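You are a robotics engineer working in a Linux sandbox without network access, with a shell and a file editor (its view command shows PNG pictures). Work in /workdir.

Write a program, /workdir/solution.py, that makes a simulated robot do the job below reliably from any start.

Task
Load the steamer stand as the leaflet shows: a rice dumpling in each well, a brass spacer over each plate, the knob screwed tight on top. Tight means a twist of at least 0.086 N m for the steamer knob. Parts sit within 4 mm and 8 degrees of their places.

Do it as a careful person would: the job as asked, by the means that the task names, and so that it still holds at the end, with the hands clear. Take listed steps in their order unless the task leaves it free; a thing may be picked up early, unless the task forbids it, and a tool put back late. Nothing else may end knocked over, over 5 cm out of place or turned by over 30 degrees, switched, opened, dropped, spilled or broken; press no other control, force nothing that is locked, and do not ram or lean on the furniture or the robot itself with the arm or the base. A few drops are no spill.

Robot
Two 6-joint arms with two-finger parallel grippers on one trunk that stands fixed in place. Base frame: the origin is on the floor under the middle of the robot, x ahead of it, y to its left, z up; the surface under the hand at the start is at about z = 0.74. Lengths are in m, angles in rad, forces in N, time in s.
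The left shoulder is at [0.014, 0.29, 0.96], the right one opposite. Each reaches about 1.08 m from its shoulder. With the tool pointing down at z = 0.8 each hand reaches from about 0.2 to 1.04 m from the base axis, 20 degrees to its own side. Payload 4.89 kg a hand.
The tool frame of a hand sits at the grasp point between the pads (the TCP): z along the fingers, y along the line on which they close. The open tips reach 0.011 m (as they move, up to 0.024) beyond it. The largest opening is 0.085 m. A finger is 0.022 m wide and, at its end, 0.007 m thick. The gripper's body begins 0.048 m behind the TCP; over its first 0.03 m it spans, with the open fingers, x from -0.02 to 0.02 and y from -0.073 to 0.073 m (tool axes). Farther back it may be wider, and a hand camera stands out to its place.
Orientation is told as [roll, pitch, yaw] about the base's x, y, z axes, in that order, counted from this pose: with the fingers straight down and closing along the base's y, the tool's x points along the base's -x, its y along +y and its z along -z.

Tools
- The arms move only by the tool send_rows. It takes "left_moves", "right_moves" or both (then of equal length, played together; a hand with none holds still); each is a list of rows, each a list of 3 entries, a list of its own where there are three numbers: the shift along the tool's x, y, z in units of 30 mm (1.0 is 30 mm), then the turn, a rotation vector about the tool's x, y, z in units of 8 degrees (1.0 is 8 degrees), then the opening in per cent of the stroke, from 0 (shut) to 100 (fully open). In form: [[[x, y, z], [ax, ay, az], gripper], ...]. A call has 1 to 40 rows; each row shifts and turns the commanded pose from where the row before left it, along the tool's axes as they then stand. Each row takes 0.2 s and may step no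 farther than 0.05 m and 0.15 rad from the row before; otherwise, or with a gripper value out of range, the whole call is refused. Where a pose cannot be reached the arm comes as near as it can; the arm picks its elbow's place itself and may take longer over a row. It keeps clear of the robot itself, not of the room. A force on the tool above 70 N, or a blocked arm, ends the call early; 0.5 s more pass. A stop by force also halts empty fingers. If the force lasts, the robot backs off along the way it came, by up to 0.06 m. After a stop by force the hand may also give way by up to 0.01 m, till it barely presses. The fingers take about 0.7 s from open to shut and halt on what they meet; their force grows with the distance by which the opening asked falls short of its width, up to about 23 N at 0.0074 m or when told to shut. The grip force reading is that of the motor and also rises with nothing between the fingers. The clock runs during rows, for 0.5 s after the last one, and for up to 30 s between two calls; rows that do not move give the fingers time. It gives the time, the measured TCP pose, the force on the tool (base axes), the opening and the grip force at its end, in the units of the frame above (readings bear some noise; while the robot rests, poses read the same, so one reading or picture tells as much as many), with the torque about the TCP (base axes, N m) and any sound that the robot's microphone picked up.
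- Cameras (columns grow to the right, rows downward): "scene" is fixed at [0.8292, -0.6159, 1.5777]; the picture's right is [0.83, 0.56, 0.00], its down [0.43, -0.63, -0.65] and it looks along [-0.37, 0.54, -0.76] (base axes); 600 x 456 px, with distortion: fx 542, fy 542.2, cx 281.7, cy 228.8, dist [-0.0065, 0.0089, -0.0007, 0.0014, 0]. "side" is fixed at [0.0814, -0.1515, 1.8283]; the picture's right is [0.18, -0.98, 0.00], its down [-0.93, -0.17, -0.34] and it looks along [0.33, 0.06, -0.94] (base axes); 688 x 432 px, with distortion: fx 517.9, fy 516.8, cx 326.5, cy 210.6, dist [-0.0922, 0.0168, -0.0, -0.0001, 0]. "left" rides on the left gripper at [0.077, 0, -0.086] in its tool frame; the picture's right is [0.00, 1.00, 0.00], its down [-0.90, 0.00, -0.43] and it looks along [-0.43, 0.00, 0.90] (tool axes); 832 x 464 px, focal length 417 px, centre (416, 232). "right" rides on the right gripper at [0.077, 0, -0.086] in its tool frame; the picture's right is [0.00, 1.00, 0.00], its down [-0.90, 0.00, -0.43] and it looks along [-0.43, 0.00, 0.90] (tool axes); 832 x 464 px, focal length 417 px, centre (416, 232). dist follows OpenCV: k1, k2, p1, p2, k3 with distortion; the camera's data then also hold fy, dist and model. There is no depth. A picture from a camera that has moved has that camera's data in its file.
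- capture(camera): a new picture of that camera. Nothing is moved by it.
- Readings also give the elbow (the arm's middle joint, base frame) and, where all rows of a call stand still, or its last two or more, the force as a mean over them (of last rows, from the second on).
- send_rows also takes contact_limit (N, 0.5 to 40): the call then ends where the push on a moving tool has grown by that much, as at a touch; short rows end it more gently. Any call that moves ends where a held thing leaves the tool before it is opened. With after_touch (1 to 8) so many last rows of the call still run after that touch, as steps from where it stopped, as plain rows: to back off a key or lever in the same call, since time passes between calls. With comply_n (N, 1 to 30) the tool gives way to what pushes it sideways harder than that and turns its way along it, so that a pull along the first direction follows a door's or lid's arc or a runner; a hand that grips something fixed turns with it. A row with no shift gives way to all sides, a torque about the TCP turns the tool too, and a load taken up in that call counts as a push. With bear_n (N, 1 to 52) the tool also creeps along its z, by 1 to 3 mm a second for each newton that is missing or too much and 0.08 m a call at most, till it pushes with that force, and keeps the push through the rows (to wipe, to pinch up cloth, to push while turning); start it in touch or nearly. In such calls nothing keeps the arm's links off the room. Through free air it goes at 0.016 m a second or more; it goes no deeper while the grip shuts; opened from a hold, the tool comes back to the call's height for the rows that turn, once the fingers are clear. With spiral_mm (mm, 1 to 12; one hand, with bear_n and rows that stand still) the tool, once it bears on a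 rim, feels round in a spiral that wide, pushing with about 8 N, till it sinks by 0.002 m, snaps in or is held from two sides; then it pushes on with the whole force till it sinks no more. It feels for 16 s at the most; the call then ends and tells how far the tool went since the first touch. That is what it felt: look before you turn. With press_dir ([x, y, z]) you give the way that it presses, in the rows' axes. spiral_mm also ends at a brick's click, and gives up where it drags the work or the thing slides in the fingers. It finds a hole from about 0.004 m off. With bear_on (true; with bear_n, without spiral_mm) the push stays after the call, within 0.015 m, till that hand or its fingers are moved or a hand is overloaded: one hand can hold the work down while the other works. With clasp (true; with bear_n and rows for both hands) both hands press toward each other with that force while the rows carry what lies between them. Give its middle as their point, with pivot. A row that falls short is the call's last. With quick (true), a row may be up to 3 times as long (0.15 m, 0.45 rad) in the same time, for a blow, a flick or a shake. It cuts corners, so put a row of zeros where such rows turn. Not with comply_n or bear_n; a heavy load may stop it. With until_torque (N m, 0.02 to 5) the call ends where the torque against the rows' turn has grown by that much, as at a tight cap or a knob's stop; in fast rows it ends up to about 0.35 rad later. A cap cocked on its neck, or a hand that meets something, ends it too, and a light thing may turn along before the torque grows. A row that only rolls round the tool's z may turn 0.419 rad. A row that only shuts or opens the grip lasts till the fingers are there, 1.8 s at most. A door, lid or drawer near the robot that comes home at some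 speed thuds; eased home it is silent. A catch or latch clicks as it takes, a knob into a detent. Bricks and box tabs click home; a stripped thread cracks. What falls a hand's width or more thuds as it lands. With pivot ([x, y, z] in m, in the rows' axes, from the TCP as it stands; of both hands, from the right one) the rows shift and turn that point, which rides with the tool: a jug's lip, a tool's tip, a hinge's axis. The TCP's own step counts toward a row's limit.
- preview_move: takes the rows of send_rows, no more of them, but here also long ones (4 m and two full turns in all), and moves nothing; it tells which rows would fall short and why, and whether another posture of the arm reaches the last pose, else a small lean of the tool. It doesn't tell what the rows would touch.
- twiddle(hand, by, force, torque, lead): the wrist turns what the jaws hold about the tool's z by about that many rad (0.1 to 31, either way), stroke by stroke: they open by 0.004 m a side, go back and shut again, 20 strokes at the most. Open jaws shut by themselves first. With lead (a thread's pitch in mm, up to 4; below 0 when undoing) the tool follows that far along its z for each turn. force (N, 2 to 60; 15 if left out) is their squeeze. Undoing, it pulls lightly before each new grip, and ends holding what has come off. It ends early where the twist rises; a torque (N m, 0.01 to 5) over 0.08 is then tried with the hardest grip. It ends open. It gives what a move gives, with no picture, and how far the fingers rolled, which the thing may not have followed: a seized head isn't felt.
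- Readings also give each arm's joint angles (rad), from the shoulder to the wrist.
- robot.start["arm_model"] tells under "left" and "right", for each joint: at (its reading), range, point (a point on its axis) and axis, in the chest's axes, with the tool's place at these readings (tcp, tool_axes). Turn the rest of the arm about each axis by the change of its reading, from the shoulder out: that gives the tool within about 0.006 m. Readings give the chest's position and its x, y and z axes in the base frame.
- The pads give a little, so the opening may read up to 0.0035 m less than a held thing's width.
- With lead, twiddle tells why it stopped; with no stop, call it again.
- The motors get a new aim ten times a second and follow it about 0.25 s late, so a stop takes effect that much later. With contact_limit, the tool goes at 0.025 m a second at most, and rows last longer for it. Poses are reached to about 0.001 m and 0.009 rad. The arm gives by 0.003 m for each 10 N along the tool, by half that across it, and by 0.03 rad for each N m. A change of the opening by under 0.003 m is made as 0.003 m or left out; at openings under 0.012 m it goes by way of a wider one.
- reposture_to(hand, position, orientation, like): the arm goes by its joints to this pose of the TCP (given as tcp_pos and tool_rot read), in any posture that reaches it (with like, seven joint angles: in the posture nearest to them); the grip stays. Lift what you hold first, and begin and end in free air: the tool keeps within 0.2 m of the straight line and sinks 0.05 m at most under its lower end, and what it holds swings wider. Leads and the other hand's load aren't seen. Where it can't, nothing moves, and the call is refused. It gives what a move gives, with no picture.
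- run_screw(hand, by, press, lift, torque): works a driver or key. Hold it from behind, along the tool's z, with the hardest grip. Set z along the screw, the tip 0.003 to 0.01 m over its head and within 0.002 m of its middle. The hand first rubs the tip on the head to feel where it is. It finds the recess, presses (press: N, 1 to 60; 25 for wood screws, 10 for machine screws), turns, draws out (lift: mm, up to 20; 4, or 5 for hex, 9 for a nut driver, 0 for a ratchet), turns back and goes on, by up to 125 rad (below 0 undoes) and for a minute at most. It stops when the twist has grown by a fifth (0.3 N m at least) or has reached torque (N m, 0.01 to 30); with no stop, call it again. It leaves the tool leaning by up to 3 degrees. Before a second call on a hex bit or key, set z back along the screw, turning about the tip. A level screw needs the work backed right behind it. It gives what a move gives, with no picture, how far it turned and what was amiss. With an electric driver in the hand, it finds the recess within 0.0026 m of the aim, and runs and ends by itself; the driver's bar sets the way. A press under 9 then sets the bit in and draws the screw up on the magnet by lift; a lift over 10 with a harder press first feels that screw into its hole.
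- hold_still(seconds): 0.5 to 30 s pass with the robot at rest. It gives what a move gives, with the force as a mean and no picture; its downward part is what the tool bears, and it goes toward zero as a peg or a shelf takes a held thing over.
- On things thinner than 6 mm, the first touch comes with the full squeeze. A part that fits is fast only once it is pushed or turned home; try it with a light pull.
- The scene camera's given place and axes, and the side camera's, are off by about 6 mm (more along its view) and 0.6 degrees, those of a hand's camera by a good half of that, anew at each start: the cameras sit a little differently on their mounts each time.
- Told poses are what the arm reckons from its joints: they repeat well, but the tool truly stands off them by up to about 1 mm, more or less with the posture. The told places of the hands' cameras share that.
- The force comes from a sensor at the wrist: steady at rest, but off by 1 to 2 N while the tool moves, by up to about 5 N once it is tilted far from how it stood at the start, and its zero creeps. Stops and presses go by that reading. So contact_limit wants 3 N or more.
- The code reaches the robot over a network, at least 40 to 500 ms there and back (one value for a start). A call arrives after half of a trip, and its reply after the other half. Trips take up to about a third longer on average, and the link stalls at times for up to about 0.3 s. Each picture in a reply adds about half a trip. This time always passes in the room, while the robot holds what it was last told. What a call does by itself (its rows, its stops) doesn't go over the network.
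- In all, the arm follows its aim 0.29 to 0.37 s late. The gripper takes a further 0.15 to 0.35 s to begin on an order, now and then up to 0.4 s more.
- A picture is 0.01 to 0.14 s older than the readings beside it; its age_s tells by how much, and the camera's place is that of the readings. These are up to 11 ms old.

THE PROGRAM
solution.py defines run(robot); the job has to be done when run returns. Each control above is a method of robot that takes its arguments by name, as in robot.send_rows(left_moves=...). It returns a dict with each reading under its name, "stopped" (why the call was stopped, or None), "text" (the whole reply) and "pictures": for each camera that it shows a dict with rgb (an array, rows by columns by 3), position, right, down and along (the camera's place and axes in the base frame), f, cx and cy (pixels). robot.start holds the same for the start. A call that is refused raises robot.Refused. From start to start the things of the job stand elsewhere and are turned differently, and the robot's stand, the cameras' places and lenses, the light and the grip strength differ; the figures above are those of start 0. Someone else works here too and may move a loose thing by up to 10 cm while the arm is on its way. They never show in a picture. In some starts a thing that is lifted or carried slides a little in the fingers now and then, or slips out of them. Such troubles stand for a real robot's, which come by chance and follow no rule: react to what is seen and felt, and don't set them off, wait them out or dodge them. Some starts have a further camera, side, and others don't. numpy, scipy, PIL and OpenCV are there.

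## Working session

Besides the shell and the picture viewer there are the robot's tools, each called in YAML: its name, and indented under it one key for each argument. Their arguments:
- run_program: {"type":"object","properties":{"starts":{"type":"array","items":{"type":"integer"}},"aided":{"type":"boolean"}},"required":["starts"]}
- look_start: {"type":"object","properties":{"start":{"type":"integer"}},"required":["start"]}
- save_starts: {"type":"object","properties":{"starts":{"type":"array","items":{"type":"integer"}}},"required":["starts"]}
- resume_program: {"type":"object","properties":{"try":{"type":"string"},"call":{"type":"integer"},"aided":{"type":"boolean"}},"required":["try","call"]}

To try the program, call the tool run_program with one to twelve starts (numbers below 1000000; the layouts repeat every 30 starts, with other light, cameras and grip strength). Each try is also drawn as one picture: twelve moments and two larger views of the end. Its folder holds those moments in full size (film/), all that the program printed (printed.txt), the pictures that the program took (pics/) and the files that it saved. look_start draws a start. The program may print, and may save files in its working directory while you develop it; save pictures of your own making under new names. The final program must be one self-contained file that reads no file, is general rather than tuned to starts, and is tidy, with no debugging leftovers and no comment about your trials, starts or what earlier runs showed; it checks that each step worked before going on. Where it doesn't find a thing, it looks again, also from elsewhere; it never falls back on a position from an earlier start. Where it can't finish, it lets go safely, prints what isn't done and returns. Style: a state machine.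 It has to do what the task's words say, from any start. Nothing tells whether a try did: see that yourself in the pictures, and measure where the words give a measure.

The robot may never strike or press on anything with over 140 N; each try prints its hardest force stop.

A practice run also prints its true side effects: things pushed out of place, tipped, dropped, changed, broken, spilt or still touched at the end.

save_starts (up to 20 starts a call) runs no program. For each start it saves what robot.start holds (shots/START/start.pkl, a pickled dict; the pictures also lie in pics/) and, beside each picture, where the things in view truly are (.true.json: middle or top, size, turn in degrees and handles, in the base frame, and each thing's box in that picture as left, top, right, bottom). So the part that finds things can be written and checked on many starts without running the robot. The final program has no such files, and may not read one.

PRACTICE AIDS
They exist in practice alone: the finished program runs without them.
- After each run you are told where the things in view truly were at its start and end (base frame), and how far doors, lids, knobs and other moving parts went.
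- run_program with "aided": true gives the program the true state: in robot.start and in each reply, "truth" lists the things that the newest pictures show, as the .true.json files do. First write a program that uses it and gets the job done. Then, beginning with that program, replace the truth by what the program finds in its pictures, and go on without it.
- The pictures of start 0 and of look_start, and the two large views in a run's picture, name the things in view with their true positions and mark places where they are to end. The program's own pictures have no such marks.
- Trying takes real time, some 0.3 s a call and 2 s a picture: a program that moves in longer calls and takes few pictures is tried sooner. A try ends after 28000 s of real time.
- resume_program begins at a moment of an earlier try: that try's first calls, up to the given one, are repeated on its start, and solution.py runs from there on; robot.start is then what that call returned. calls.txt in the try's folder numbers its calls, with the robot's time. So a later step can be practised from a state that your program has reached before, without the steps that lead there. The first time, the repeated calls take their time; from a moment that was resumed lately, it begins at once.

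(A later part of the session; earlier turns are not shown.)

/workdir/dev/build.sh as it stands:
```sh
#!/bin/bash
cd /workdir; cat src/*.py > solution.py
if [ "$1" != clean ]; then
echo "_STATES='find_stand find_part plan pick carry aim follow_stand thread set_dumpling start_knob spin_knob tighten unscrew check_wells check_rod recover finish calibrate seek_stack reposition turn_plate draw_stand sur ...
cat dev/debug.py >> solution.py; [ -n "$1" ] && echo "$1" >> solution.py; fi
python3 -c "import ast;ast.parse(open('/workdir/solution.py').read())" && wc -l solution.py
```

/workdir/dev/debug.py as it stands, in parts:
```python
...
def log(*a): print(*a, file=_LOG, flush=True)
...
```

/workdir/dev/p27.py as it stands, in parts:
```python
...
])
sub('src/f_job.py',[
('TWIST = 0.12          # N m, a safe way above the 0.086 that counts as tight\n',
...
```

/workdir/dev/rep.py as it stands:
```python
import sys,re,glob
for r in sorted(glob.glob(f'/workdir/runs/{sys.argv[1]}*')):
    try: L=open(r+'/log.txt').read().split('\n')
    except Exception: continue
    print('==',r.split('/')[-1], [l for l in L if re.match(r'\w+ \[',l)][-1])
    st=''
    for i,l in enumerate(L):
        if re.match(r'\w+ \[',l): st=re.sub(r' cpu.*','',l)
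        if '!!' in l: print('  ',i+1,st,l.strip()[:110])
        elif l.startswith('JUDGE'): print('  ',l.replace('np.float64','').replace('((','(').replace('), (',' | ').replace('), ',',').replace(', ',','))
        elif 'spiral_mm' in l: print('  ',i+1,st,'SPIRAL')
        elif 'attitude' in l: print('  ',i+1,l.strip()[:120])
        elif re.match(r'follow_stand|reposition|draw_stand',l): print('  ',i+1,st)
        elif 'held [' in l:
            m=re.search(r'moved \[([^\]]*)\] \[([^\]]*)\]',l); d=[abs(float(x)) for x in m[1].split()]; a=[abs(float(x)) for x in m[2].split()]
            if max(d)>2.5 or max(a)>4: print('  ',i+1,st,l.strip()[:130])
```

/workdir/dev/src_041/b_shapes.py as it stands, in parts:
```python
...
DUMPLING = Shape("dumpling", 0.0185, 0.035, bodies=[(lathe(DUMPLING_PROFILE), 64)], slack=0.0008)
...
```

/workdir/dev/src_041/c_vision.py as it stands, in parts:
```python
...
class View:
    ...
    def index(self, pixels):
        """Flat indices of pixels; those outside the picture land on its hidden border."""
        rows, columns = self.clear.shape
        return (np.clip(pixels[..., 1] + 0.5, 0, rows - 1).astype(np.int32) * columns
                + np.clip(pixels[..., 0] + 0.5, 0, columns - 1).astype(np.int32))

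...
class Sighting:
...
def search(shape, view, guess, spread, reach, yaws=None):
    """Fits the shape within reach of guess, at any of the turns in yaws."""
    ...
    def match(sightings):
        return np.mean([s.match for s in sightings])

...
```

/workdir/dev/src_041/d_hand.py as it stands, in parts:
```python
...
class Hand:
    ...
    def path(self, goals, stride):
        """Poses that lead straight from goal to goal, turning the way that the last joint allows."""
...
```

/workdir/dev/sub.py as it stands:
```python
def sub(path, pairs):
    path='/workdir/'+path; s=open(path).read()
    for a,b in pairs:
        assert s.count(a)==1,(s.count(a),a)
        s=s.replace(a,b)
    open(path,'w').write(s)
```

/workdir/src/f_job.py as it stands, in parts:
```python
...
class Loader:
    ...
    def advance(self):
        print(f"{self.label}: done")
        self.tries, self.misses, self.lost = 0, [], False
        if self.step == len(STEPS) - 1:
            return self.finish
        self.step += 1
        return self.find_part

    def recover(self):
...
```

View /workdir/view/a.png

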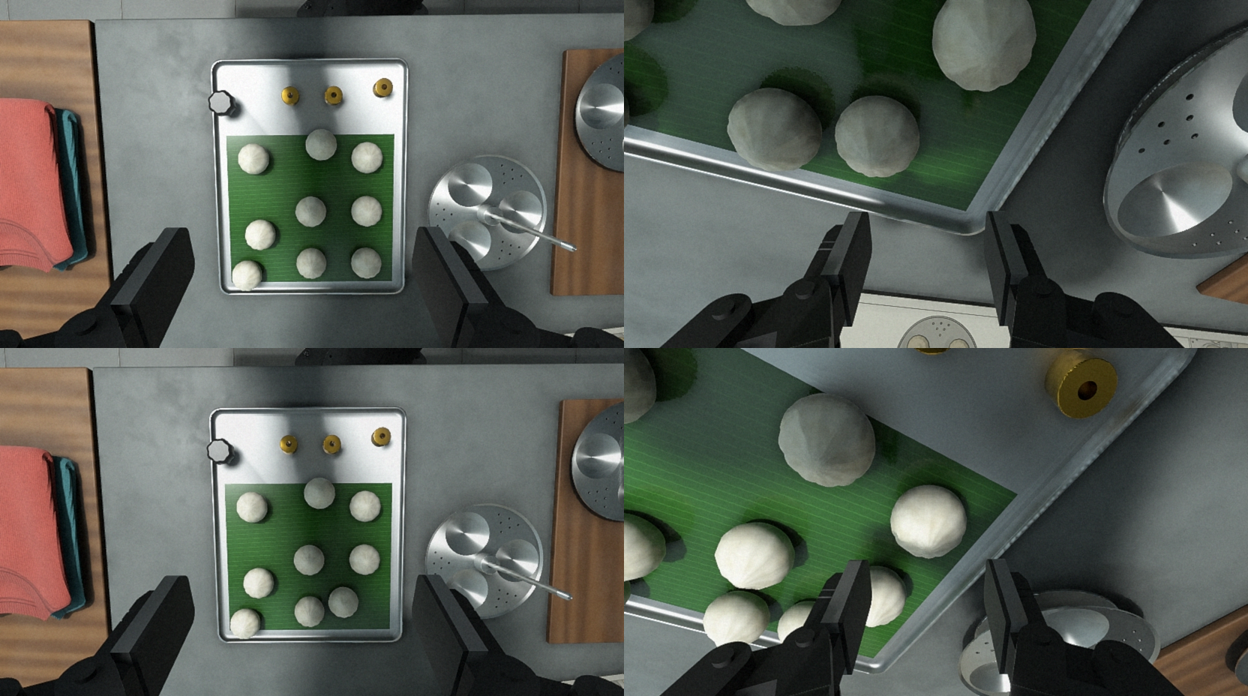

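```bash
cd /workdir; python3 - <<'E'
import sys; sys.path.insert(0,'dev')
from sub import sub
sub('src/f_job.py',[('''        self.step += 1
        return self.find_part
''','''        self.step += 1
        return self.check_wells if self.shape is DUMPLING and self.scene.dumplings else self.find_part
''')])
E
dev/build.sh
```

```text
2048 solution.py
```

run_program:
  starts: [208,301,305,311,323,326]
  aided: true

```text
start 208: the program ran to its end; ended at 890 s after 551 calls; force stops 0; side effects: none; picture: runs/043_start208/film.png
truly, at the start (base frame, m): steamer stand middle [0.441, 0.048, 0.819], turned -83.0 degrees; steamer plate middle [0.314, 0.4, 0.762], turned -89.0 degrees; rice dumpling middle [0.37, -0.103, 0.761], turned 90.0 degrees; rice dumpling middle [0.353, -0.161, 0.761], turned -99.0 degrees; rice dumpling middle [0.37, -0.247, 0.761], turned 164.0 degrees; brass spacer middle [0.283, -0.083, 0.753], turned 173.0 degrees; steamer plate middle [0.316, 0.23, 0.762], turned -69.0 degrees; rice dumpling middle [0.439, -0.103, 0.761], turned 90.0 degrees; rice dumpling middle [0.439, -0.175, 0.761], turned 127.0 degrees; rice dumpling middle [0.469, -0.241, 0.761], turned -177.0 degrees; brass spacer middle [0.292, -0.145, 0.753], turned 90.0 degrees; steamer plate middle [0.477, 0.317, 0.762], turned -49.0 degrees; rice dumpling middle [0.508, -0.103, 0.761], turned 90.0 degrees; rice dumpling middle [0.508, -0.175, 0.761], turned 127.0 degrees; rice dumpling middle [0.524, -0.26, 0.761], turned 12.0 degrees; brass spacer middle [0.292, -0.199, 0.753], turned 90.0 degrees
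truly, at the end (base frame, m): steamer stand middle [0.441, 0.047, 0.819], turned -84.0 degrees; steamer plate middle [0.44, 0.047, 0.858], turned 120.0 degrees; rice dumpling middle [0.404, 0.069, 0.818], turned -129.0 degrees; rice dumpling middle [0.441, 0.089, 0.864], turned -136.0 degrees; steamer plate middle [0.44, 0.047, 0.812], turned -62.0 degrees; rice dumpling middle [0.404, 0.025, 0.864], turned -146.0 degrees; steamer plate middle [0.441, 0.047, 0.766], turned -123.0 degrees; rice dumpling middle [0.442, 0.089, 0.772], turned 33.0 degrees; rice dumpling middle [0.477, 0.025, 0.864], turned 3.0 degrees; brass spacer middle [0.44, 0.047, 0.881], turned -175.0 degrees; steamer knob middle [0.441, 0.047, 0.904], turned 172.0 degrees; folded red t-shirt middle [0.412, -0.569, 0.771], turned -89.0 degrees; folded teal t-shirt middle [0.415, -0.564, 0.75], turned -91.0 degrees; blue napkin middle [0.592, 0.619, 0.754], its own corners [[0.614, 0.65, 0.741], [0.667, 0.598, 0.742], [0.64, 0.567, 0.749], [0.5, 0.701, 0.741]], 33% lying open; steamer plate board middle [0.397, 0.316, 0.744], turned -89.0 degrees
plate 1: done
dumplings on plate 1: done
spacer 1: done
check of plate 1: done
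plate 2: done
dumplings on plate 2: the part is not where it was
dumplings on plate 2: stopped in row 9 (right hand): the held thing left the tool
dumplings on plate 2: done
spacer 2: stopped in row 1 (right hand): the held thing left the tool
spacer 2: it is not seen in its place
spacer 2: done
check of plate 2: done
plate 3: done
dumplings on plate 3: done
spacer 3: done
check of plate 3: done
knob: done
last check: done
The steamer stand is loaded; the knob was tightened with 0.19 N m.

start 301: the program ran to its end; ended at 1341 s after 610 calls; force stops 0; side effects: none; picture: runs/043_start301/film.png
truly, at the start (base frame, m): steamer stand middle [0.448, 0.116, 0.819], turned -29.0 degrees; steamer plate middle [0.293, 0.486, 0.762], turned -90.0 degrees; rice dumpling middle [0.351, -0.05, 0.761], turned 88.0 degrees; rice dumpling middle [0.349, -0.122, 0.761], turned 125.0 degrees; rice dumpling middle [0.326, -0.213, 0.761], turned -37.0 degrees; brass spacer middle [0.274, -0.036, 0.753], turned 88.0 degrees; steamer plate middle [0.293, 0.316, 0.762], turned -70.0 degrees; rice dumpling middle [0.42, -0.052, 0.761], turned 88.0 degrees; rice dumpling middle [0.418, -0.124, 0.761], turned 125.0 degrees; rice dumpling middle [0.418, -0.213, 0.761], turned 174.0 degrees; brass spacer middle [0.268, -0.077, 0.753], turned -170.0 degrees; steamer plate middle [0.491, 0.45, 0.762], turned 177.0 degrees; rice dumpling middle [0.489, -0.054, 0.761], turned 88.0 degrees; rice dumpling middle [0.487, -0.126, 0.761], turned 125.0 degrees; rice dumpling middle [0.498, -0.207, 0.761], turned -94.0 degrees; brass spacer middle [0.276, -0.135, 0.753], turned -90.0 degrees
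truly, at the end (base frame, m): steamer stand middle [0.446, 0.113, 0.819], turned -23.0 degrees; steamer plate middle [0.447, 0.112, 0.858], turned 120.0 degrees; rice dumpling middle [0.408, 0.132, 0.818], turned 40.0 degrees; rice dumpling middle [0.482, 0.135, 0.818], turned 139.0 degrees; rice dumpling middle [0.41, 0.091, 0.864], turned -65.0 degrees; steamer plate middle [0.446, 0.112, 0.812], turned -177.0 degrees; rice dumpling middle [0.446, 0.155, 0.864], turned 176.0 degrees; steamer plate middle [0.446, 0.112, 0.766], turned 125.0 degrees; rice dumpling middle [0.449, 0.069, 0.818], turned 132.0 degrees; rice dumpling middle [0.411, 0.088, 0.772], turned 148.0 degrees; rice dumpling middle [0.483, 0.091, 0.864], turned -104.0 degrees; brass spacer middle [0.446, 0.112, 0.881], turned 127.0 degrees; steamer knob middle [0.446, 0.113, 0.904], turned -124.0 degrees; folded red t-shirt middle [0.412, -0.519, 0.771], turned -89.0 degrees; folded teal t-shirt middle [0.415, -0.515, 0.75], turned -91.0 degrees; blue napkin middle [0.593, 0.669, 0.754], its own corners [[0.614, 0.699, 0.741], [0.668, 0.647, 0.742], [0.64, 0.617, 0.749], [0.501, 0.751, 0.741]], 33% lying open
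plate 1: done
dumplings on plate 1: done
spacer 1: done
check of plate 1: done
plate 2: done
dumplings on plate 2: done
spacer 2: done
check of plate 2: done
plate 3: its wells are out of line
plate 3: done
dumplings on plate 3: done
spacer 3: stopped in row 5 (right hand): the held thing left the tool
spacer 3: it is not seen in its place
spacer 3: it is first set on a free spot of the tray
spacer 3: done
check of plate 3: done
knob: it is first set on a free spot of the tray
knob: done
last check: done
The steamer stand is loaded; the knob was tightened with 0.17 N m.

start 305: the program ran to its end; ended at 923 s after 575 calls; force stops 0; side effects: none; picture: runs/043_start305/film.png
truly, at the start (base frame, m): steamer stand middle [0.478, 0.042, 0.819], turned -170.0 degrees; steamer plate middle [0.32, 0.422, 0.762], turned -96.0 degrees; rice dumpling middle [0.36, -0.109, 0.761], turned -22.0 degrees; rice dumpling middle [0.37, -0.175, 0.761], turned 127.0 degrees; rice dumpling middle [0.321, -0.272, 0.761], turned -65.0 degrees; brass spacer middle [0.294, -0.075, 0.753], turned -147.0 degrees; steamer plate middle [0.303, 0.253, 0.762], turned -76.0 degrees; rice dumpling middle [0.439, -0.103, 0.761], turned 90.0 degrees; rice dumpling middle [0.439, -0.175, 0.761], turned 127.0 degrees; rice dumpling middle [0.439, -0.247, 0.761], turned 164.0 degrees; brass spacer middle [0.292, -0.145, 0.753], turned 90.0 degrees; steamer plate middle [0.473, 0.321, 0.762], turned -56.0 degrees; rice dumpling middle [0.514, -0.074, 0.761], turned -50.0 degrees; rice dumpling middle [0.501, -0.163, 0.761], turned 17.0 degrees; rice dumpling middle [0.508, -0.265, 0.761], turned -127.0 degrees; brass spacer middle [0.292, -0.199, 0.753], turned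 90.0 degrees
truly, at the end (base frame, m): steamer stand middle [0.478, 0.041, 0.819], turned -171.0 degrees; steamer plate middle [0.479, 0.04, 0.858], turned 120.0 degrees; rice dumpling middle [0.477, -0.002, 0.818], turned 16.0 degrees; rice dumpling middle [0.441, 0.02, 0.772], turned 143.0 degrees; rice dumpling middle [0.479, 0.082, 0.864], turned -73.0 degrees; brass spacer middle [0.479, 0.04, 0.789], turned 152.0 degrees; steamer plate middle [0.479, 0.04, 0.812], turned 178.0 degrees; rice dumpling middle [0.479, 0.084, 0.772], turned 1.0 degrees; rice dumpling middle [0.516, 0.019, 0.864], turned 108.0 degrees; rice dumpling middle [0.516, 0.018, 0.772], turned -76.0 degrees; brass spacer middle [0.479, 0.04, 0.881], turned 177.0 degrees; steamer plate middle [0.479, 0.041, 0.766], turned -121.0 degrees; rice dumpling middle [0.442, 0.02, 0.864], turned -105.0 degrees; rice dumpling middle [0.517, 0.06, 0.818], turned 35.0 degrees; rice dumpling middle [0.443, 0.062, 0.818], turned 153.0 degrees; brass spacer middle [0.478, 0.04, 0.835], turned -172.0 degrees
plate 1: done
dumplings on plate 1: the fingers do not hold the part
dumplings on plate 1: done
spacer 1: done
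check of plate 1: done
plate 2: done
dumplings on plate 2: done
spacer 2: done
check of plate 2: done
plate 3: done
dumplings on plate 3: done
spacer 3: done
check of plate 3: done
knob: done
last check: a dumpling is off the middle of its well
last check: done
The steamer stand is loaded; the knob was tightened with 0.18 N m.

start 311: the program ran to its end; ended at 1166 s after 588 calls; force stops 0; side effects: none; picture: runs/043_start311/film.png
truly, at the start (base frame, m): steamer stand middle [0.436, 0.049, 0.819], turned -161.0 degrees; steamer plate middle [0.328, 0.417, 0.762], turned -95.0 degrees; rice dumpling middle [0.343, -0.079, 0.761], turned 151.0 degrees; rice dumpling middle [0.351, -0.183, 0.761], turned -34.0 degrees; rice dumpling middle [0.359, -0.277, 0.761], turned 123.0 degrees; brass spacer middle [0.292, -0.091, 0.753], turned 90.0 degrees; steamer plate middle [0.314, 0.247, 0.762], turned -75.0 degrees; rice dumpling middle [0.412, -0.103, 0.761], turned -47.0 degrees; rice dumpling middle [0.439, -0.175, 0.761], turned 127.0 degrees; rice dumpling middle [0.439, -0.247, 0.761], turned 164.0 degrees; brass spacer middle [0.226, -0.183, 0.749], turned 135.0 degrees; steamer plate middle [0.483, 0.319, 0.762], turned -55.0 degrees; rice dumpling middle [0.537, -0.073, 0.762], turned 72.0 degrees; rice dumpling middle [0.508, -0.175, 0.761], turned 127.0 degrees; rice dumpling middle [0.508, -0.247, 0.761], turned 164.0 degrees; brass spacer middle [0.292, -0.199, 0.753], turned 90.0 degrees
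truly, at the end (base frame, m): steamer stand middle [0.438, 0.047, 0.819], turned -157.0 degrees; steamer plate middle [0.438, 0.047, 0.858], turned 129.0 degrees; rice dumpling middle [0.398, 0.063, 0.818], turned 70.0 degrees; rice dumpling middle [0.443, 0.004, 0.818], turned 43.0 degrees; rice dumpling middle [0.431, 0.088, 0.864], turned 112.0 degrees; steamer plate middle [0.438, 0.046, 0.812], turned -173.0 degrees; rice dumpling middle [0.477, 0.031, 0.772], turned 63.0 degrees; rice dumpling middle [0.477, 0.032, 0.864], turned 130.0 degrees; rice dumpling middle [0.432, 0.089, 0.772], turned 93.0 degrees; steamer plate middle [0.438, 0.047, 0.766], turned -112.0 degrees; rice dumpling middle [0.405, 0.02, 0.864], turned 25.0 degrees; rice dumpling middle [0.404, 0.021, 0.772], turned 154.0 degrees; rice dumpling middle [0.471, 0.072, 0.818], turned -127.0 degrees; brass spacer middle [0.438, 0.047, 0.881], turned 157.0 degrees; steamer knob middle [0.438, 0.047, 0.904], turned 131.0 degrees; folded red t-shirt middle [0.412, -0.569, 0.771], turned -89.0 degrees
plate 1: done
dumplings on plate 1: done
spacer 1: stopped in row 6 (right hand): the held thing left the tool
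spacer 1: it is not seen in its place
spacer 1: done
check of plate 1: done
plate 2: done
dumplings on plate 2: the part is not where it was
dumplings on plate 2: done
spacer 2: done
check of plate 2: done
plate 3: done
dumplings on plate 3: done
spacer 3: done
check of plate 3: done
knob: it is first set on a free spot of the tray
knob: done
last check: done
The steamer stand is loaded; the knob was tightened with 0.16 N m.

start 323: the program ran to its end; ended at 829 s after 474 calls; force stops 0; side effects: none; picture: runs/043_start323/film.png
truly, at the start (base frame, m): steamer stand middle [0.498, 0.0, 0.819], turned -92.0 degrees; steamer plate middle [0.37, 0.376, 0.762], turned -90.0 degrees; rice dumpling middle [0.309, -0.137, 0.761], turned -106.0 degrees; rice dumpling middle [0.412, -0.222, 0.761], turned 128.0 degrees; rice dumpling middle [0.412, -0.294, 0.761], turned 165.0 degrees; brass spacer middle [0.359, -0.136, 0.753], turned 36.0 degrees; steamer plate middle [0.37, 0.206, 0.762], turned -70.0 degrees; rice dumpling middle [0.472, -0.133, 0.761], turned -30.0 degrees; rice dumpling middle [0.481, -0.221, 0.761], turned 128.0 degrees; rice dumpling middle [0.515, -0.286, 0.761], turned 105.0 degrees; brass spacer middle [0.357, -0.206, 0.753], turned -177.0 degrees; steamer plate middle [0.532, 0.291, 0.762], turned -50.0 degrees; rice dumpling middle [0.574, -0.151, 0.761], turned -135.0 degrees; rice dumpling middle [0.55, -0.22, 0.761], turned 128.0 degrees; rice dumpling middle [0.576, -0.32, 0.761], turned -32.0 degrees; brass spacer middle [0.317, -0.213, 0.753], turned -38.0 degrees
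truly, at the end (base frame, m): steamer stand middle [0.497, 0.0, 0.819], turned -92.0 degrees; steamer plate middle [0.497, 0.0, 0.858], turned 122.0 degrees; rice dumpling middle [0.535, -0.02, 0.864], turned -114.0 degrees; rice dumpling middle [0.496, 0.044, 0.772], turned 95.0 degrees; steamer plate middle [0.497, 0.0, 0.812], turned 62.0 degrees; rice dumpling middle [0.462, -0.023, 0.864], turned -76.0 degrees; rice dumpling middle [0.533, 0.022, 0.818], turned 149.0 degrees; rice dumpling middle [0.46, -0.021, 0.772], turned 138.0 degrees; steamer plate middle [0.497, 0.0, 0.766], turned -119.0 degrees; rice dumpling middle [0.459, 0.02, 0.818], turned -144.0 degrees; rice dumpling middle [0.497, -0.043, 0.818], turned -171.0 degrees; rice dumpling middle [0.496, 0.042, 0.864], turned 40.0 degrees; brass spacer middle [0.497, 0.0, 0.881], turned 32.0 degrees; steamer knob middle [0.497, 0.0, 0.904], turned 164.0 degrees; folded red t-shirt middle [0.462, -0.619, 0.771], turned -89.0 degrees; folded teal t-shirt middle [0.465, -0.614, 0.75], turned -91.0 degrees
plate 1: done
dumplings on plate 1: done
spacer 1: done
check of plate 1: done
plate 2: done
dumplings on plate 2: done
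spacer 2: done
check of plate 2: done
plate 3: done
dumplings on plate 3: done
spacer 3: done
check of plate 3: done
knob: done
last check: done
The steamer stand is loaded; the knob was tightened with 0.17 N m.

start 326: the program ran to its end; ended at 896 s after 531 calls; force stops 0; side effects: none; picture: runs/043_start326/film.png
truly, at the start (base frame, m): steamer stand middle [0.377, 0.045, 0.819], turned -17.0 degrees; steamer plate middle [0.309, 0.408, 0.762], turned -87.0 degrees; rice dumpling middle [0.378, -0.11, 0.761], turned 88.0 degrees; rice dumpling middle [0.37, -0.175, 0.761], turned 127.0 degrees; rice dumpling middle [0.385, -0.279, 0.761], turned -1.0 degrees; brass spacer middle [0.31, -0.077, 0.753], turned -108.0 degrees; steamer plate middle [0.319, 0.238, 0.762], turned -67.0 degrees; rice dumpling middle [0.439, -0.103, 0.761], turned 90.0 degrees; rice dumpling middle [0.439, -0.175, 0.761], turned 127.0 degrees; rice dumpling middle [0.439, -0.247, 0.761], turned 164.0 degrees; brass spacer middle [0.27, -0.138, 0.753], turned -88.0 degrees; steamer plate middle [0.476, 0.332, 0.762], turned -47.0 degrees; rice dumpling middle [0.508, -0.103, 0.761], turned 90.0 degrees; rice dumpling middle [0.508, -0.175, 0.761], turned 127.0 degrees; rice dumpling middle [0.537, -0.281, 0.762], turned 166.0 degrees; brass spacer middle [0.292, -0.199, 0.753], turned 90.0 degrees
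truly, at the end (base frame, m): steamer stand middle [0.378, 0.043, 0.819], turned -18.0 degrees; steamer plate middle [0.378, 0.044, 0.858], turned 119.0 degrees; rice dumpling middle [0.416, 0.022, 0.772], turned -175.0 degrees; rice dumpling middle [0.415, 0.022, 0.864], turned 94.0 degrees; rice dumpling middle [0.378, 0.086, 0.864], turned 70.0 degrees; steamer plate middle [0.378, 0.044, 0.812], turned 178.0 degrees; rice dumpling middle [0.376, 0.001, 0.818], turned 139.0 degrees; rice dumpling middle [0.342, 0.066, 0.818], turned 93.0 degrees; rice dumpling middle [0.416, 0.063, 0.818], turned -167.0 degrees; brass spacer middle [0.378, 0.044, 0.881], turned 154.0 degrees; steamer plate middle [0.378, 0.043, 0.766], turned -122.0 degrees; rice dumpling middle [0.378, 0.085, 0.772], turned 42.0 degrees; rice dumpling middle [0.342, 0.023, 0.864], turned -153.0 degrees; steamer knob middle [0.378, 0.043, 0.904], turned -55.0 degrees; folded red t-shirt middle [0.412, -0.569, 0.771], turned -89.0 degrees; folded teal t-shirt middle [0.415, -0.565, 0.75], turned -91.0 degrees
plate 1: done
dumplings on plate 1: the fingers do not hold the part
dumplings on plate 1: done
spacer 1: done
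check of plate 1: done
plate 2: done
dumplings on plate 2: done
spacer 2: done
check of plate 2: done
plate 3: done
dumplings on plate 3: done
spacer 3: done
check of plate 3: done
knob: done
last check: done
The steamer stand is loaded; the knob was tightened with 0.18 N m.
```

```bash
cd /workdir; python3 dev/rep.py 043 | cut -c1-420
```

```text
== 043_start208 finish [last check] t=885.3 call=548 cpu=71
   401 pick [dumplings on plate 2] t=333.6 call=253 !! Trouble the part is not where it was
   481 set_dumpling [dumplings on plate 2] t=394.9 call=301 !! Trouble stopped in row 9 (right hand): the held thing left the tool
   523 carry [spacer 2] t=423.6 call=325 !! Trouble stopped in row 1 (right hand): the held thing left the tool
   791 attitude m=0.99 lean=0 az=-50 at [ 298.2 -198.7  753.8] err=[-0.8  0.3  0.8] tilt=0
   JUDGE plates [(0.766,0,0 | 0.812,1,0 | 0.858,3,0)] dumplings [(0.9,1 | 0.7,0 | 1.3,0 | 0.5,0 | 0.7,0 | 1.1,2 | 1.1,0 | 1.1,0 | 0.8,0)] spacers [(0.789,1.0,0 | 0.835,1.4,0 | 0.881,1.0,0)]
== 043_start301 finish [last check] t=1334.2 call=607 cpu=128
   54 aim [plate 1] t=60.3 call=37 held [22.5  0.1 36.6] moved [-0.1  0.1 -3.3] [-0.5 -1.3 -0.3] err=[ 0.  -0.2  0.4] tilt=1 dyaw=-0.2
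   267 thread [spacer 1] t=286.5 call=166 SPIRAL
   317 thread [plate 2] t=350.6 call=194 SPIRAL
   573 thread [plate 3] t=626.9 call=344 SPIRAL
   743 carry [spacer 3] t=831.8 call=452 !! Trouble stopped in row 5 (right hand): the held thing left the tool
   782 attitude m=0.83 lean=90 az=-134 at [368.8 -13.9 754.3] err=[0.8 0.1 0.3] tilt=90
   783 reposition [spacer 3] t=886.9 call=482
   810 attitude m=0.93 lean=0 az=-173 at [ 449.7 -155.1  753.8] err=[0.7 0.9 0.8] tilt=180
   863 reposition [knob] t=986.5 call=535
   917 attitude m=0.89 lean=1 az=-35 at [ 435.2 -165.8  761.1]
   JUDGE plates [(0.766,0,0 | 0.812,-2,0 | 0.858,-5,0)] dumplings [(0.5,0 | 1.0,0 | 0.4,0 | 0.7,0 | 0.4,0 | 1.0,0 | 0.3,0 | 1.1,0 | 0.8,0)] spacers [(0.789,0.0,0 | 0.835,1.0,0 | 0.881,0.0,180)]
== 043_start305 finish [last check] t=918.8 call=572 cpu=75
   53 aim [plate 1] t=43.4 call=37 held [20.6 -0.  34.2] moved [-0.3  0.1  0.2] [-0.2 -0.2  6.7] err=[ 0.3 -1.2  0.6] tilt=0 dyaw=-0.9
   214 carry [dumplings on plate 1] t=172.5 call=137 !! Trouble the fingers do not hold the part
   584 aim [plate 3] t=475.2 call=353 held [19.4 -0.2 34.4] moved [-0.2 -0.1 -0. ] [ 0.2  0.4 -6.8] err=[ 1.  -1.7  1. ] tilt=0 dyaw=-0.1
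   664 attitude m=0.88 lean=4 az=97 at [ 320.6 -271.   758.6] err=[-0.5  1.3  2.1] tilt=0
   729 attitude m=0.95 lean=3 az=-126 at [ 438.9 -173.6  758.8] err=[-0.2  1.2  2.3] tilt=0
   JUDGE plates [(0.766,0,0 | 0.812,-1,0 | 0.858,1,0)] dumplings [(0.9,0 | 0.9,0 | 1.2,0 | 0.7,0 | 0.5,0 | 0.5,0 | 0.5,0 | 0.3,0 | 1.3,1)] spacers [(0.789,1.0,0 | 0.835,1.4,0 | 0.881,1.0,0)]
== 043_start311 finish [last check] t=1159.7 call=585 cpu=88
   53 aim [plate 1] t=53.3 call=37 held [18.9  0.3 34.3] moved [-0.2  0.3  0. ] [ 0.  -0.2  6. ] err=[ 1.8 -0.1 -0.6] tilt=0 dyaw=-1.2
   251 carry [spacer 1] t=253.6 call=163 !! Trouble stopped in row 6 (right hand): the held thing left the tool
   372 pick [dumplings on plate 2] t=377.7 call=231 !! Trouble the part is not where it was
   728 attitude m=0.93 lean=3 az=-165 at [ 489.3 -199.5  758.5] err=[-0.9 -0.5  2. ] tilt=0
   785 attitude m=1.00 lean=1 az=131 at [ 319.4 -162.2  753.2] err=[-0.6 -0.2  0.2] tilt=0
   813 thread [spacer 3] t=842.8 call=512 SPIRAL
   839 reposition [knob] t=883.3 call=527
   866 attitude m=0.89 lean=2 az=80 at [ 459.9 -213.1  760.9]
   JUDGE plates [(0.766,0,0 | 0.812,-1,0 | 0.858,1,0)] dumplings [(0.4,0 | 0.1,0 | 0.5,0 | 1.0,0 | 0.3,0 | 1.0,0 | 1.0,0 | 0.7,0 | 0.3,0)] spacers [(0.789,1.0,0 | 0.835,1.0,0 | 0.881,0.0,0)]
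== 043_start323 finish [last check] t=824.5 call=471 cpu=52
   763 start_knob [knob] t=606.1 call=448 SPIRAL
   JUDGE plates [(0.766,0,0 | 0.812,1,0 | 0.858,1,0)] dumplings [(1.0,0 | 1.5,1 | 1.1,0 | 0.5,0 | 0.5,0 | 1.6,0 | 0.5,0 | 1.1,0 | 0.7,0)] spacers [(0.789,0.0,0 | 0.835,1.4,0 | 0.881,0.0,0)]
== 043_start326 finish [last check] t=891.6 call=528 cpu=73
   53 aim [plate 1] t=42.9 call=37 held [19.2 -0.2 33.6] moved [-0.5 -0.   0.4] [-0.1 -0.1  8.4] err=[ 0.1 -1.5  0.4] tilt=1 dyaw=-0.7
   170 carry [dumplings on plate 1] t=137.2 call=111 !! Trouble the fingers do not hold the part
   359 thread [plate 2] t=299.2 call=226 SPIRAL
   698 attitude m=0.92 lean=2 az=-101 at [ 370.9 -174.4  758.2] err=[0.9 0.5 1.7] tilt=0
   JUDGE plates [(0.766,0,0 | 0.812,0,0 | 0.858,1,0)] dumplings [(2.5,3 | 1.1,0 | 1.6,3 | 0.7,0 | 0.5,0 | 1.1,0 | 0.6,0 | 0.9,0 | 1.2,0)] spacers [(0.789,0.0,0 | 0.835,0.0,0 | 0.881,1.0,0)]
```

```bash
cd /workdir; sed -n 566,640p runs/043_start301/log.txt | grep -v still | cut -c1-175; echo ......; grep -n -A14 'check_wells \[last' runs/043_start305/log.txt | head -60 | cut -c1-175
```

```text
      fit plate m=0.87 sh=0.20 sp=4 p=[445.8 112.3 798.5] lean=0.2 err=[0.8 0.2 0.5] tilt=0 dyaw=0.2 OK
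      fit plate m=0.98 sh=0.21 sp=4 p=[445.5 111.9 798.7] lean=0.0 err=[ 0.5 -0.1  0.7] tilt=0 dyaw=0.0 OK
      top [445.6 112.1 798.6] yaw=147.1 err=[0.6 0.1 0.6] tilt=0 dyaw=0.1
thread [plate 3] t=626.9 call=344 cpu=37
    #345 t=629.5 l [441.3 114.2 952. ] w=23.7 g=37.0 Fz=-2.0 
    #346 t=631.2 l [441.8 114.4 942.5] w=23.7 g=36.8 Fz=-1.6 
    #347 t=633.6 l [442.  114.6 925.9] w=23.7 g=37.4 Fz=-1.4 contact_limit=4 {'stopped': "stopped in row 5 (left hand): TOUCH; the commanded pose now lies on the row's line, a
    #348 t=657.3 l [442.4 114.6 883.1] w=23.7 g=37.1 Fz=1.9 bear_n=4 spiral_mm=4 {'the left tool went since the first touch': [0.0005, 0.0002, -0.0001]}
    #349 t=658.8 l [442.4 114.6 883.1] w=23.7 g=36.9 Fz=0.5 contact_limit=5 {'stopped': "stopped in row 2 (left hand): TOUCH; the commanded pose now lies on the row's line, as
    #351 t=661.4 l [442.4 114.4 883.2] w=35.6 g=0.0 Fz=-0.6 
    #352 t=663.4 l [404.3 131.3 938.6] w=35.6 g=0.2 Fz=-1.4 
check_rod [plate 3] t=663.4 call=352 cpu=37
    #353 look left yaw=-23
      fit plate m=0.76 sh=1.00 sp=18 p=[446.7 112.1 844.8] lean=0.2 err=[ 0.7 -0.9  0.8] tilt=0 dyaw=0.0 OK
      top [446.8 112.  844.6] yaw=-149.0 err=[ 0.8 -1.   0.6] tilt=0 dyaw=0.0
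find_part [dumplings on plate 3] t=663.4 call=353 cpu=37
    #354 t=668.0 l [ 450.1  561.9 1076.7] w=35.6 g=0.1 Fz=0.5 
    #356 t=672.0 r [ 370.3 -121.8 1048. ] w=85.2 g=0.1 Fz=0.2 
    #357 look right yaw=0
      detect dumpling 0.94@0.326,-0.213 0.75@0.419,-0.213 0.66@0.500,-0.207 0.56@0.233,-0.227
      detect spacer 0.88@0.277,-0.134
      detect knob 0.88@0.237,-0.225
plan [dumplings on plate 3] t=672.0 call=357 cpu=39
      grasp p=[ 326.2 -212.4  773.4] yaw=70 twist=55 well=0 seat_yaw=41 gap=5.5
pick [dumplings on plate 3] t=672.0 call=359 cpu=39
    #360 t=679.5 r [ 324.3 -213.3  819. ] w=47.2 g=0.0 Fz=-0.1 
    #361 look right yaw=70
      fit dumpling m=1.00 sh=1.00 sp=0 p=[ 326.7 -212.3  744.1] lean=0.0 err=[0.7 0.7 0.6] tilt=0 OK
    #362 t=681.5 r [ 326.1 -212.5  801.8] w=47.2 g=0.0 Fz=-0.4 
    #363 t=683.8 r [ 324.8 -213.2  774.1] w=47.2 g=0.1 Fz=0.8 contact_limit=3.5 
    #364 t=685.5 r [ 324.7 -213.2  774.1] w=35.6 g=1.1 Fz=0.7 
carry [dumplings on plate 3] t=693.1 call=369 cpu=39
    #370 t=695.5 r [ 325.4 -190.1  821.3] w=35.6 g=0.9 Fz=-0.6 
    #371 t=699.4 r [407.2  91.3 952.2] w=35.6 g=0.6 Fz=-0.7 
aim [dumplings on plate 3] t=699.4 call=371 cpu=39
    #372 look right yaw=41
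      fit plate m=0.98 sh=0.46 sp=14 p=[446.7 113.5 843.9] lean=0.2 err=[ 0.7  0.6 -0.1] tilt=0 dyaw=0.1 OK
      top [446.7 113.5 843.9] yaw=-148.9 err=[ 0.7  0.5 -0.1] tilt=0 dyaw=0.1
set_dumpling [dumplings on plate 3] t=699.4 call=372 cpu=39
    #373 t=701.7 r [409.4  90.3 915.8] w=35.6 g=0.3 Fz=-0.7 
    #374 look right yaw=41
      fit plate m=0.74 sh=0.56 sp=15 p=[447.  113.4 844. ] lean=0.9 err=[0.8 0.3 0. ] tilt=0 dyaw=-0.1 OK
      top [447.  113.4 844. ] yaw=-149.1 err=[0.9 0.3 0. ] tilt=0 dyaw=-0.1
    #375 t=705.5 r [408.5  91.  880.2] w=35.6 g=0.6 Fz=-0.4 contact_limit=3 
    #376 t=707.2 r [408.6  90.9 880.2] w=44.5 g=0.0 Fz=-0.4 
    #377 t=708.9 r [408.7  91.2 920. ] w=44.5 g=0.0 Fz=-0.5 
check_wells [dumplings on plate 3] t=708.9 call=377 cpu=39
    #379 t=711.5 r [457.7 124.  975.6] w=85.2 g=0.0 Fz=-0.6 
    #380 look right yaw=41
      fit plate m=0.89 sh=1.00 sp=18 p=[446.6 113.4 843.7] lean=0.3 err=[ 0.5  0.4 -0.3] tilt=0 dyaw=0.1 OK
      top [446.6 113.4 843.8] yaw=-148.9 err=[ 0.6  0.4 -0.2] tilt=0 dyaw=0.1
      fit dumpling m=0.88 sh=1.00 sp=0 p=[409.9  91.3 846.4] lean=0.0 err=[ 0.9  0.3 -0.1] tilt=0 OK
      fit dumpling m=0.34 sh=1.00 sp=0 p=[478.8 100.5 846.4] lean=0.0 err=[ -3.2 -35.5  45.9] tilt=0 no
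      fit dumpling m=0.36 sh=1.00 sp=0 p=[453.4 152.5 846.4] lean=0.0 err=[-28.6  16.5  45.9] tilt=0 no
      wells {0: array([-0.3, -0.1,  0.2])} last 0
find_part [dumplings on plate 3] t=711.5 call=380 cpu=39
    #382 t=715.5 r [ 371.  -121.1 1051. ] w=85.2 g=0.1 Fz=0.1 
    #383 look right yaw=0
      detect dumpling 0.81@0.419,-0.213 0.66@0.501,-0.207
      detect spacer 0.85@0.276,-0.133
      detect knob 0.90@0.237,-0.225
plan [dumplings on plate 3] t=715.5 call=383 cpu=41
      grasp p=[ 418.9 -212.7  773.4] yaw=70 twist=59 well=2 seat_yaw=71 gap=8.4
pick [dumplings on plate 3] t=715.5 call=385 cpu=41
    #386 t=722.8 r [ 416.7 -213.2  818.5] w=47.2 g=0.1 Fz=0.3 
    #387 look right yaw=70
      fit dumpling m=1.00 sh=1.00 sp=0 p=[ 418.8 -211.8  744.2] lean=0.0 err=[0.8 1.2 0.7] tilt=0 OK
    #388 t=724.9 r [ 418.  -212.2  801.8] w=47.2 g=0.0 Fz=0.1 
    #389 t=727.2 r [ 418.1 -213.7  772.7] w=47.2 g=0.0 Fz=-0.5 contact_limit=3.5 
    #390 t=728.9 r [ 418.1 -213.6  772.6] w=35.6 g=0.6 Fz=-0.8 
......
868:check_wells [last check] t=883.3 call=537 cpu=74
869-    #539 t=885.6 r [493.3  42.8 975.4] w=85.3 g=0.1 Fz=0.3 
870-    #540 look right yaw=10
871-      fit plate m=0.68 sh=1.00 sp=18 p=[478.3  41.2 843.6] lean=0.2 err=[-0.6  1.1 -0.4] tilt=0 dyaw=0.4 OK
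872-      top [478.3  41.1 843.7] yaw=-149.6 err=[-0.7  1.1 -0.3] tilt=0 dyaw=0.4
873-      fit dumpling m=0.97 sh=1.00 sp=0 p=[441.7  20.8 846.4] lean=0.0 err=[-0.3  0.8 -0.1] tilt=1 OK
874-      fit dumpling m=1.00 sh=0.73 sp=0 p=[514.2  25.  846.3] lean=0.0 err=[ 0.2  2.  -1.2] tilt=9 OK
875-      fit dumpling m=0.89 sh=1.00 sp=0 p=[478.5  83.3 846.1] lean=0.0 err=[-0.5  1.3 -0.4] tilt=0 OK
876-    #542 t=888.6 r [480.5  56.1 975.8] w=85.3 g=0.1 Fz=0.3 
877-    #543 look right yaw=81
878-      fit plate m=0.65 sh=1.00 sp=16 p=[478.3  41.2 843.6] lean=0.2 err=[-0.6  1.2 -0.4] tilt=0 dyaw=0.4 OK
879-      top [478.3  41.1 843.7] yaw=-149.6 err=[-0.7  1.2 -0.3] tilt=0 dyaw=0.4
880-      fit dumpling m=0.97 sh=1.00 sp=0 p=[441.7  20.8 846.5] lean=0.0 err=[-0.3  0.8 -0. ] tilt=1 OK
881-      fit dumpling m=1.00 sh=1.00 sp=0 p=[441.6  20.8 846.6] lean=0.0 err=[-0.4  0.8  0.1] tilt=1 OK
882-      fit dumpling m=1.00 sh=0.73 sp=0 p=[514.2  25.  846.3] lean=0.0 err=[ 0.2  2.  -1.2] tilt=9 OK
--
922:check_wells [last check] t=916.8 call=569 cpu=74
923-    #571 t=918.8 r [472.1  54.6 976.9] w=84.8 g=0.0 Fz=0.0 
924-    #572 look right yaw=-244
925-      fit plate m=0.64 sh=1.00 sp=17 p=[478.2  41.5 843.6] lean=0.1 err=[-0.8  1.5 -0.4] tilt=0 dyaw=0.4 OK
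926-      top [478.2  41.5 843.7] yaw=-149.6 err=[-0.8  1.5 -0.3] tilt=0 dyaw=0.4
927-      fit dumpling m=1.00 sh=1.00 sp=0 p=[441.2  21.2 846.5] lean=0.0 err=[-0.8  1.2 -0. ] tilt=1 OK
928-      fit dumpling m=0.97 sh=1.00 sp=0 p=[515.3  20.8 846.3] lean=0.0 err=[-0.7  1.8 -0.2] tilt=0 OK
929-      fit dumpling m=1.00 sh=0.77 sp=0 p=[478.   84.  846.1] lean=0.0 err=[-1.   2.  -0.4] tilt=0 OK
930-      wells {0: array([-0.4,  1.1,  0.2]), 1: array([0.1, 0.4, 0.1]), 2: array([ 0. ,  0. , -0.1])} last 1
931-finish [last check] t=918.8 call=572 cpu=75
932-    #573 t=922.9 r [ 450.8 -560.5 1082.7] w=84.8 g=0.0 Fz=0.0 
933-JUDGE plates [(0.766, 0, 0), (0.812, -1, 0), (0.858, 1, 0)] dumplings [(np.float64(0.9), 0), (np.float64(0.9), 0), (np.float64(1.2), 0), (np.float64(0.7), 0), (np.float64(
```

```bash
cd /workdir; grep -n "ROD_TOP\s*=\|TIER_FEET\s*=\|KNOB_SEAT\s*=" src/*.py; cat > dev/q3.py <<'E'
import re,glob,os,sys
tot={}
for d in sorted(glob.glob('/workdir/runs/0[2-9]*')):
    r=os.path.basename(d)
    if int(r[:3])<int(sys.argv[1]) or not os.path.exists(d+'/log.txt'): continue
    L=open(d+'/log.txt').read().split('\n')
    Z=lambda l: float(re.search(r'\[([^\]]*)\]',l)[1].split()[2])
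    T=lambda l: float(re.search(r't=([\d.]+)',l)[1])
    yaw=None
    for i,l in enumerate(L):
        m=re.search(r'top \[.*yaw=(-?[\d.]+) ',l)
        if m: yaw=float(m[1])
        if re.match(r'thread \[|start_knob \[',l):
            B=[]
            for k in L[i+1:]:
                if re.match(r'\w+ \[',k): break
                B.append(k)
            lab=re.search(r'\[(.*?)\]',l)[1]; tot[lab.split()[0]]=tot.get(lab.split()[0],0)+1
            nxt=[k for k in L[i+1+len(B):i+len(B)+12] if 'top [' in k]
            dy=(float(re.search(r' yaw=(-?[\d.]+)',nxt[0])[1])-yaw+60)%120-60 if nxt and yaw is not None else float('nan')
            S=[k for k in B if 'spiral_mm' in k]
            if S:
                j=B.index(S[0]); z0=Z(B[1])-5
                print(r,lab,f"touch {Z(B[j-1])-z0:+.1f} row{re.search(r'row (.)',B[j-1])[1]} Fz={re.search(r'Fz=(-?[0-9.]+)',B[j-1])[1]} after {Z(S[0])-z0:+.1f} in {T(S[0])-T(B[j-1]):.0f}s dyaw={dy:.1f}",S[0].split('spiral_mm=4')[1][38:110])
            elif 'spacer' in lab and abs(dy)>1.5: print('   no spiral',r,lab,f'dyaw={dy:.1f}')
print(tot)
E
python3 dev/q3.py 26
```

```text
src/b_shapes.py:92:ROD_TOP = TABLE + 0.159
src/b_shapes.py:93:TIER_FEET = [TABLE + 0.012 + 0.046 * tier for tier in range(3)]
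src/b_shapes.py:94:KNOB_SEAT = TABLE + 0.150
026_start0 spacer of tier 1 touch -1.4 row4 Fz=-1.6 after -53.4 in 9s dyaw=-0.2  touch': [0.0009, 0.0009, -0.0511]}
026_start1 spacer of tier 3 touch -0.3 row4 Fz=1.5 after -25.0 in 5s dyaw=-0.5 hand): it sank and bears again, or is held from two sides', 'the right t
026_start10 plate of tier 3 touch -0.1 row4 Fz=-0.8 after -54.1 in 25s dyaw=-58.4 touch': [0.0009, 0.0002, -0.0003]}
026_start13 plate of tier 2 touch -9.8 row5 Fz=0.0 after -89.8 in 13s dyaw=59.5 
026_start2 spacer of tier 1 touch -1.1 row4 Fz=-0.6 after -52.5 in 9s dyaw=0.0  touch': [0.0009, 0.0009, -0.0512]}
026_start2 spacer of tier 2 touch +0.5 row4 Fz=-0.1 after -50.9 in 10s dyaw=0.1  touch': [0.002, 0.0017, -0.0515]}
026_start2 spacer of tier 3 touch -0.7 row4 Fz=-1.0 after -25.7 in 7s dyaw=0.1 hand): it sank and bears again, or is held from two sides', 'the right t
026_start4 spacer of tier 3 touch -1.8 row4 Fz=-0.8 after -27.0 in 25s dyaw=2.6  touch': [0.0001, -0.0011, -0.0004], 'head pan, tilt': [0.248, 1.066]}
032_start29 plate of tier 3 touch -10.9 row5 Fz=-1.6 after -54.0 in 23s dyaw=57.8 touch': [-0.0016, 0.0007, -0.0003]}
032_start6 plate of tier 2 touch -1.2 row4 Fz=-4.0 after -81.1 in 13s dyaw=59.7 
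032_start7 plate of tier 3 touch -0.4 row4 Fz=-2.8 after -54.2 in 25s dyaw=-59.4 touch': [0.0006, 0.0002, -0.0004]}
034_start12 plate of tier 3 touch -1.8 row4 Fz=-1.3 after -55.7 in 25s dyaw=nan touch': [0.0007, 0.0002, -0.0014]}
034_start14 spacer of tier 3 touch -1.2 row5 Fz=0.0 after -26.4 in 11s dyaw=0.7 hand): it sank and bears again, or is held from two sides', 'the right t
034_start15 plate of tier 2 touch -0.6 row4 Fz=-0.1 after -51.9 in 9s dyaw=-59.6 touch': [0.0, 0.0001, -0.0506]}
034_start15 plate of tier 3 touch -1.5 row4 Fz=-0.3 after -55.8 in 25s dyaw=-57.5 touch': [-0.0008, -0.0015, -0.0016]}
034_start16 spacer of tier 3 touch -3.0 row5 Fz=-1.2 after -26.9 in 7s dyaw=-0.2 hand): it sank and bears again, or is held from two sides', 'the right t
034_start17 plate of tier 1 touch +0.7 row3 Fz=0.0 after -64.6 in 13s dyaw=-26.7 touch': [-0.0021, -0.0006, -0.0653]}
034_start17 plate of tier 3 touch +0.5 row4 Fz=0.2 after -53.1 in 25s dyaw=59.3 touch': [-0.0005, 0.0004, -0.0002]}
034_start8 plate of tier 3 touch -0.9 row4 Fz=-2.9 after -54.6 in 25s dyaw=59.6 touch': [0.0001, -0.0005, -0.0001]}
035_start19 plate of tier 3 touch -0.1 row4 Fz=-0.1 after -53.5 in 25s dyaw=-59.5 touch': [0.0003, 0.0008, -0.0002]}
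035_start22 plate of tier 2 touch -0.2 row4 Fz=0.6 after -80.1 in 13s dyaw=-58.3 
035_start24 plate of tier 2 touch +1.0 row3 Fz=-0.4 after -78.7 in 13s dyaw=-59.6 
035_start24 plate of tier 3 touch +0.4 row4 Fz=-0.1 after -51.8 in 9s dyaw=-59.3 touch': [-0.0004, -0.0002, -0.0518]}
040_start25 plate 2 touch -0.6 row4 Fz=-1.3 after -80.3 in 13s dyaw=-59.9 
040_start25 spacer 2 touch -2.0 row4 Fz=-0.4 after -72.7 in 25s dyaw=0.9  touch': [0.0042, -0.0003, -0.0004]}
040_start26 spacer 2 touch -3.5 row4 Fz=-3.8 after -70.7 in 13s dyaw=-0.1 
040_start27 plate 2 touch -1.7 row4 Fz=-0.7 after -81.4 in 13s dyaw=59.7 
040_start27 plate 3 touch -1.0 row4 Fz=-0.6 after -55.1 in 25s dyaw=nan touch': [0.0005, 0.0006, -0.0006]}
040_start28 plate 3 touch -1.4 row4 Fz=-0.5 after -55.3 in 25s dyaw=-58.3 touch': [0.0003, 0.0003, -0.0005]}
040_start29 spacer 1 touch -2.2 row4 Fz=-0.5 after -82.2 in 13s dyaw=0.0 
040_start29 plate 2 touch +0.1 row3 Fz=-1.6 after -80.2 in 13s dyaw=-59.5 
040_start29 knob touch -0.9 row1 Fz=0.4 after -1.7 in 17s dyaw=nan  touch': [-0.0044, -0.0074, -0.0008]}
040_start9 plate 2 touch -11.0 row5 Fz=1.6 after -56.3 in 9s dyaw=-57.3 touch': [-0.0002, -0.0006, -0.0455]}
040_start9 spacer 3 touch -7.4 row5 Fz=2.3 after -26.8 in 24s dyaw=0.5  touch': [0.0014, -0.0018, -0.0002]}
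043_start301 spacer 1 touch -4.2 row5 Fz=-0.1 after -82.7 in 13s dyaw=-0.1 
043_start301 plate 2 touch -0.7 row4 Fz=-1.8 after -80.1 in 13s dyaw=58.8 
043_start301 plate 3 touch -11.6 row5 Fz=-1.4 after -54.4 in 24s dyaw=-56.1 touch': [0.0005, 0.0002, -0.0001]}
043_start311 spacer 3 touch -3.8 row5 Fz=-0.9 after -29.2 in 23s dyaw=5.4  touch': [0.0001, -0.0005, -0.001]}
043_start323 knob touch -0.8 row9 Fz=0.2 after -2.7 in 18s dyaw=nan  touch': [-0.0013, 0.0008, -0.0006]}
043_start326 plate 2 touch -1.1 row4 Fz=-0.9 after -81.0 in 13s dyaw=59.3 
{'plate': 112, 'spacer': 104, 'knob': 33}
```

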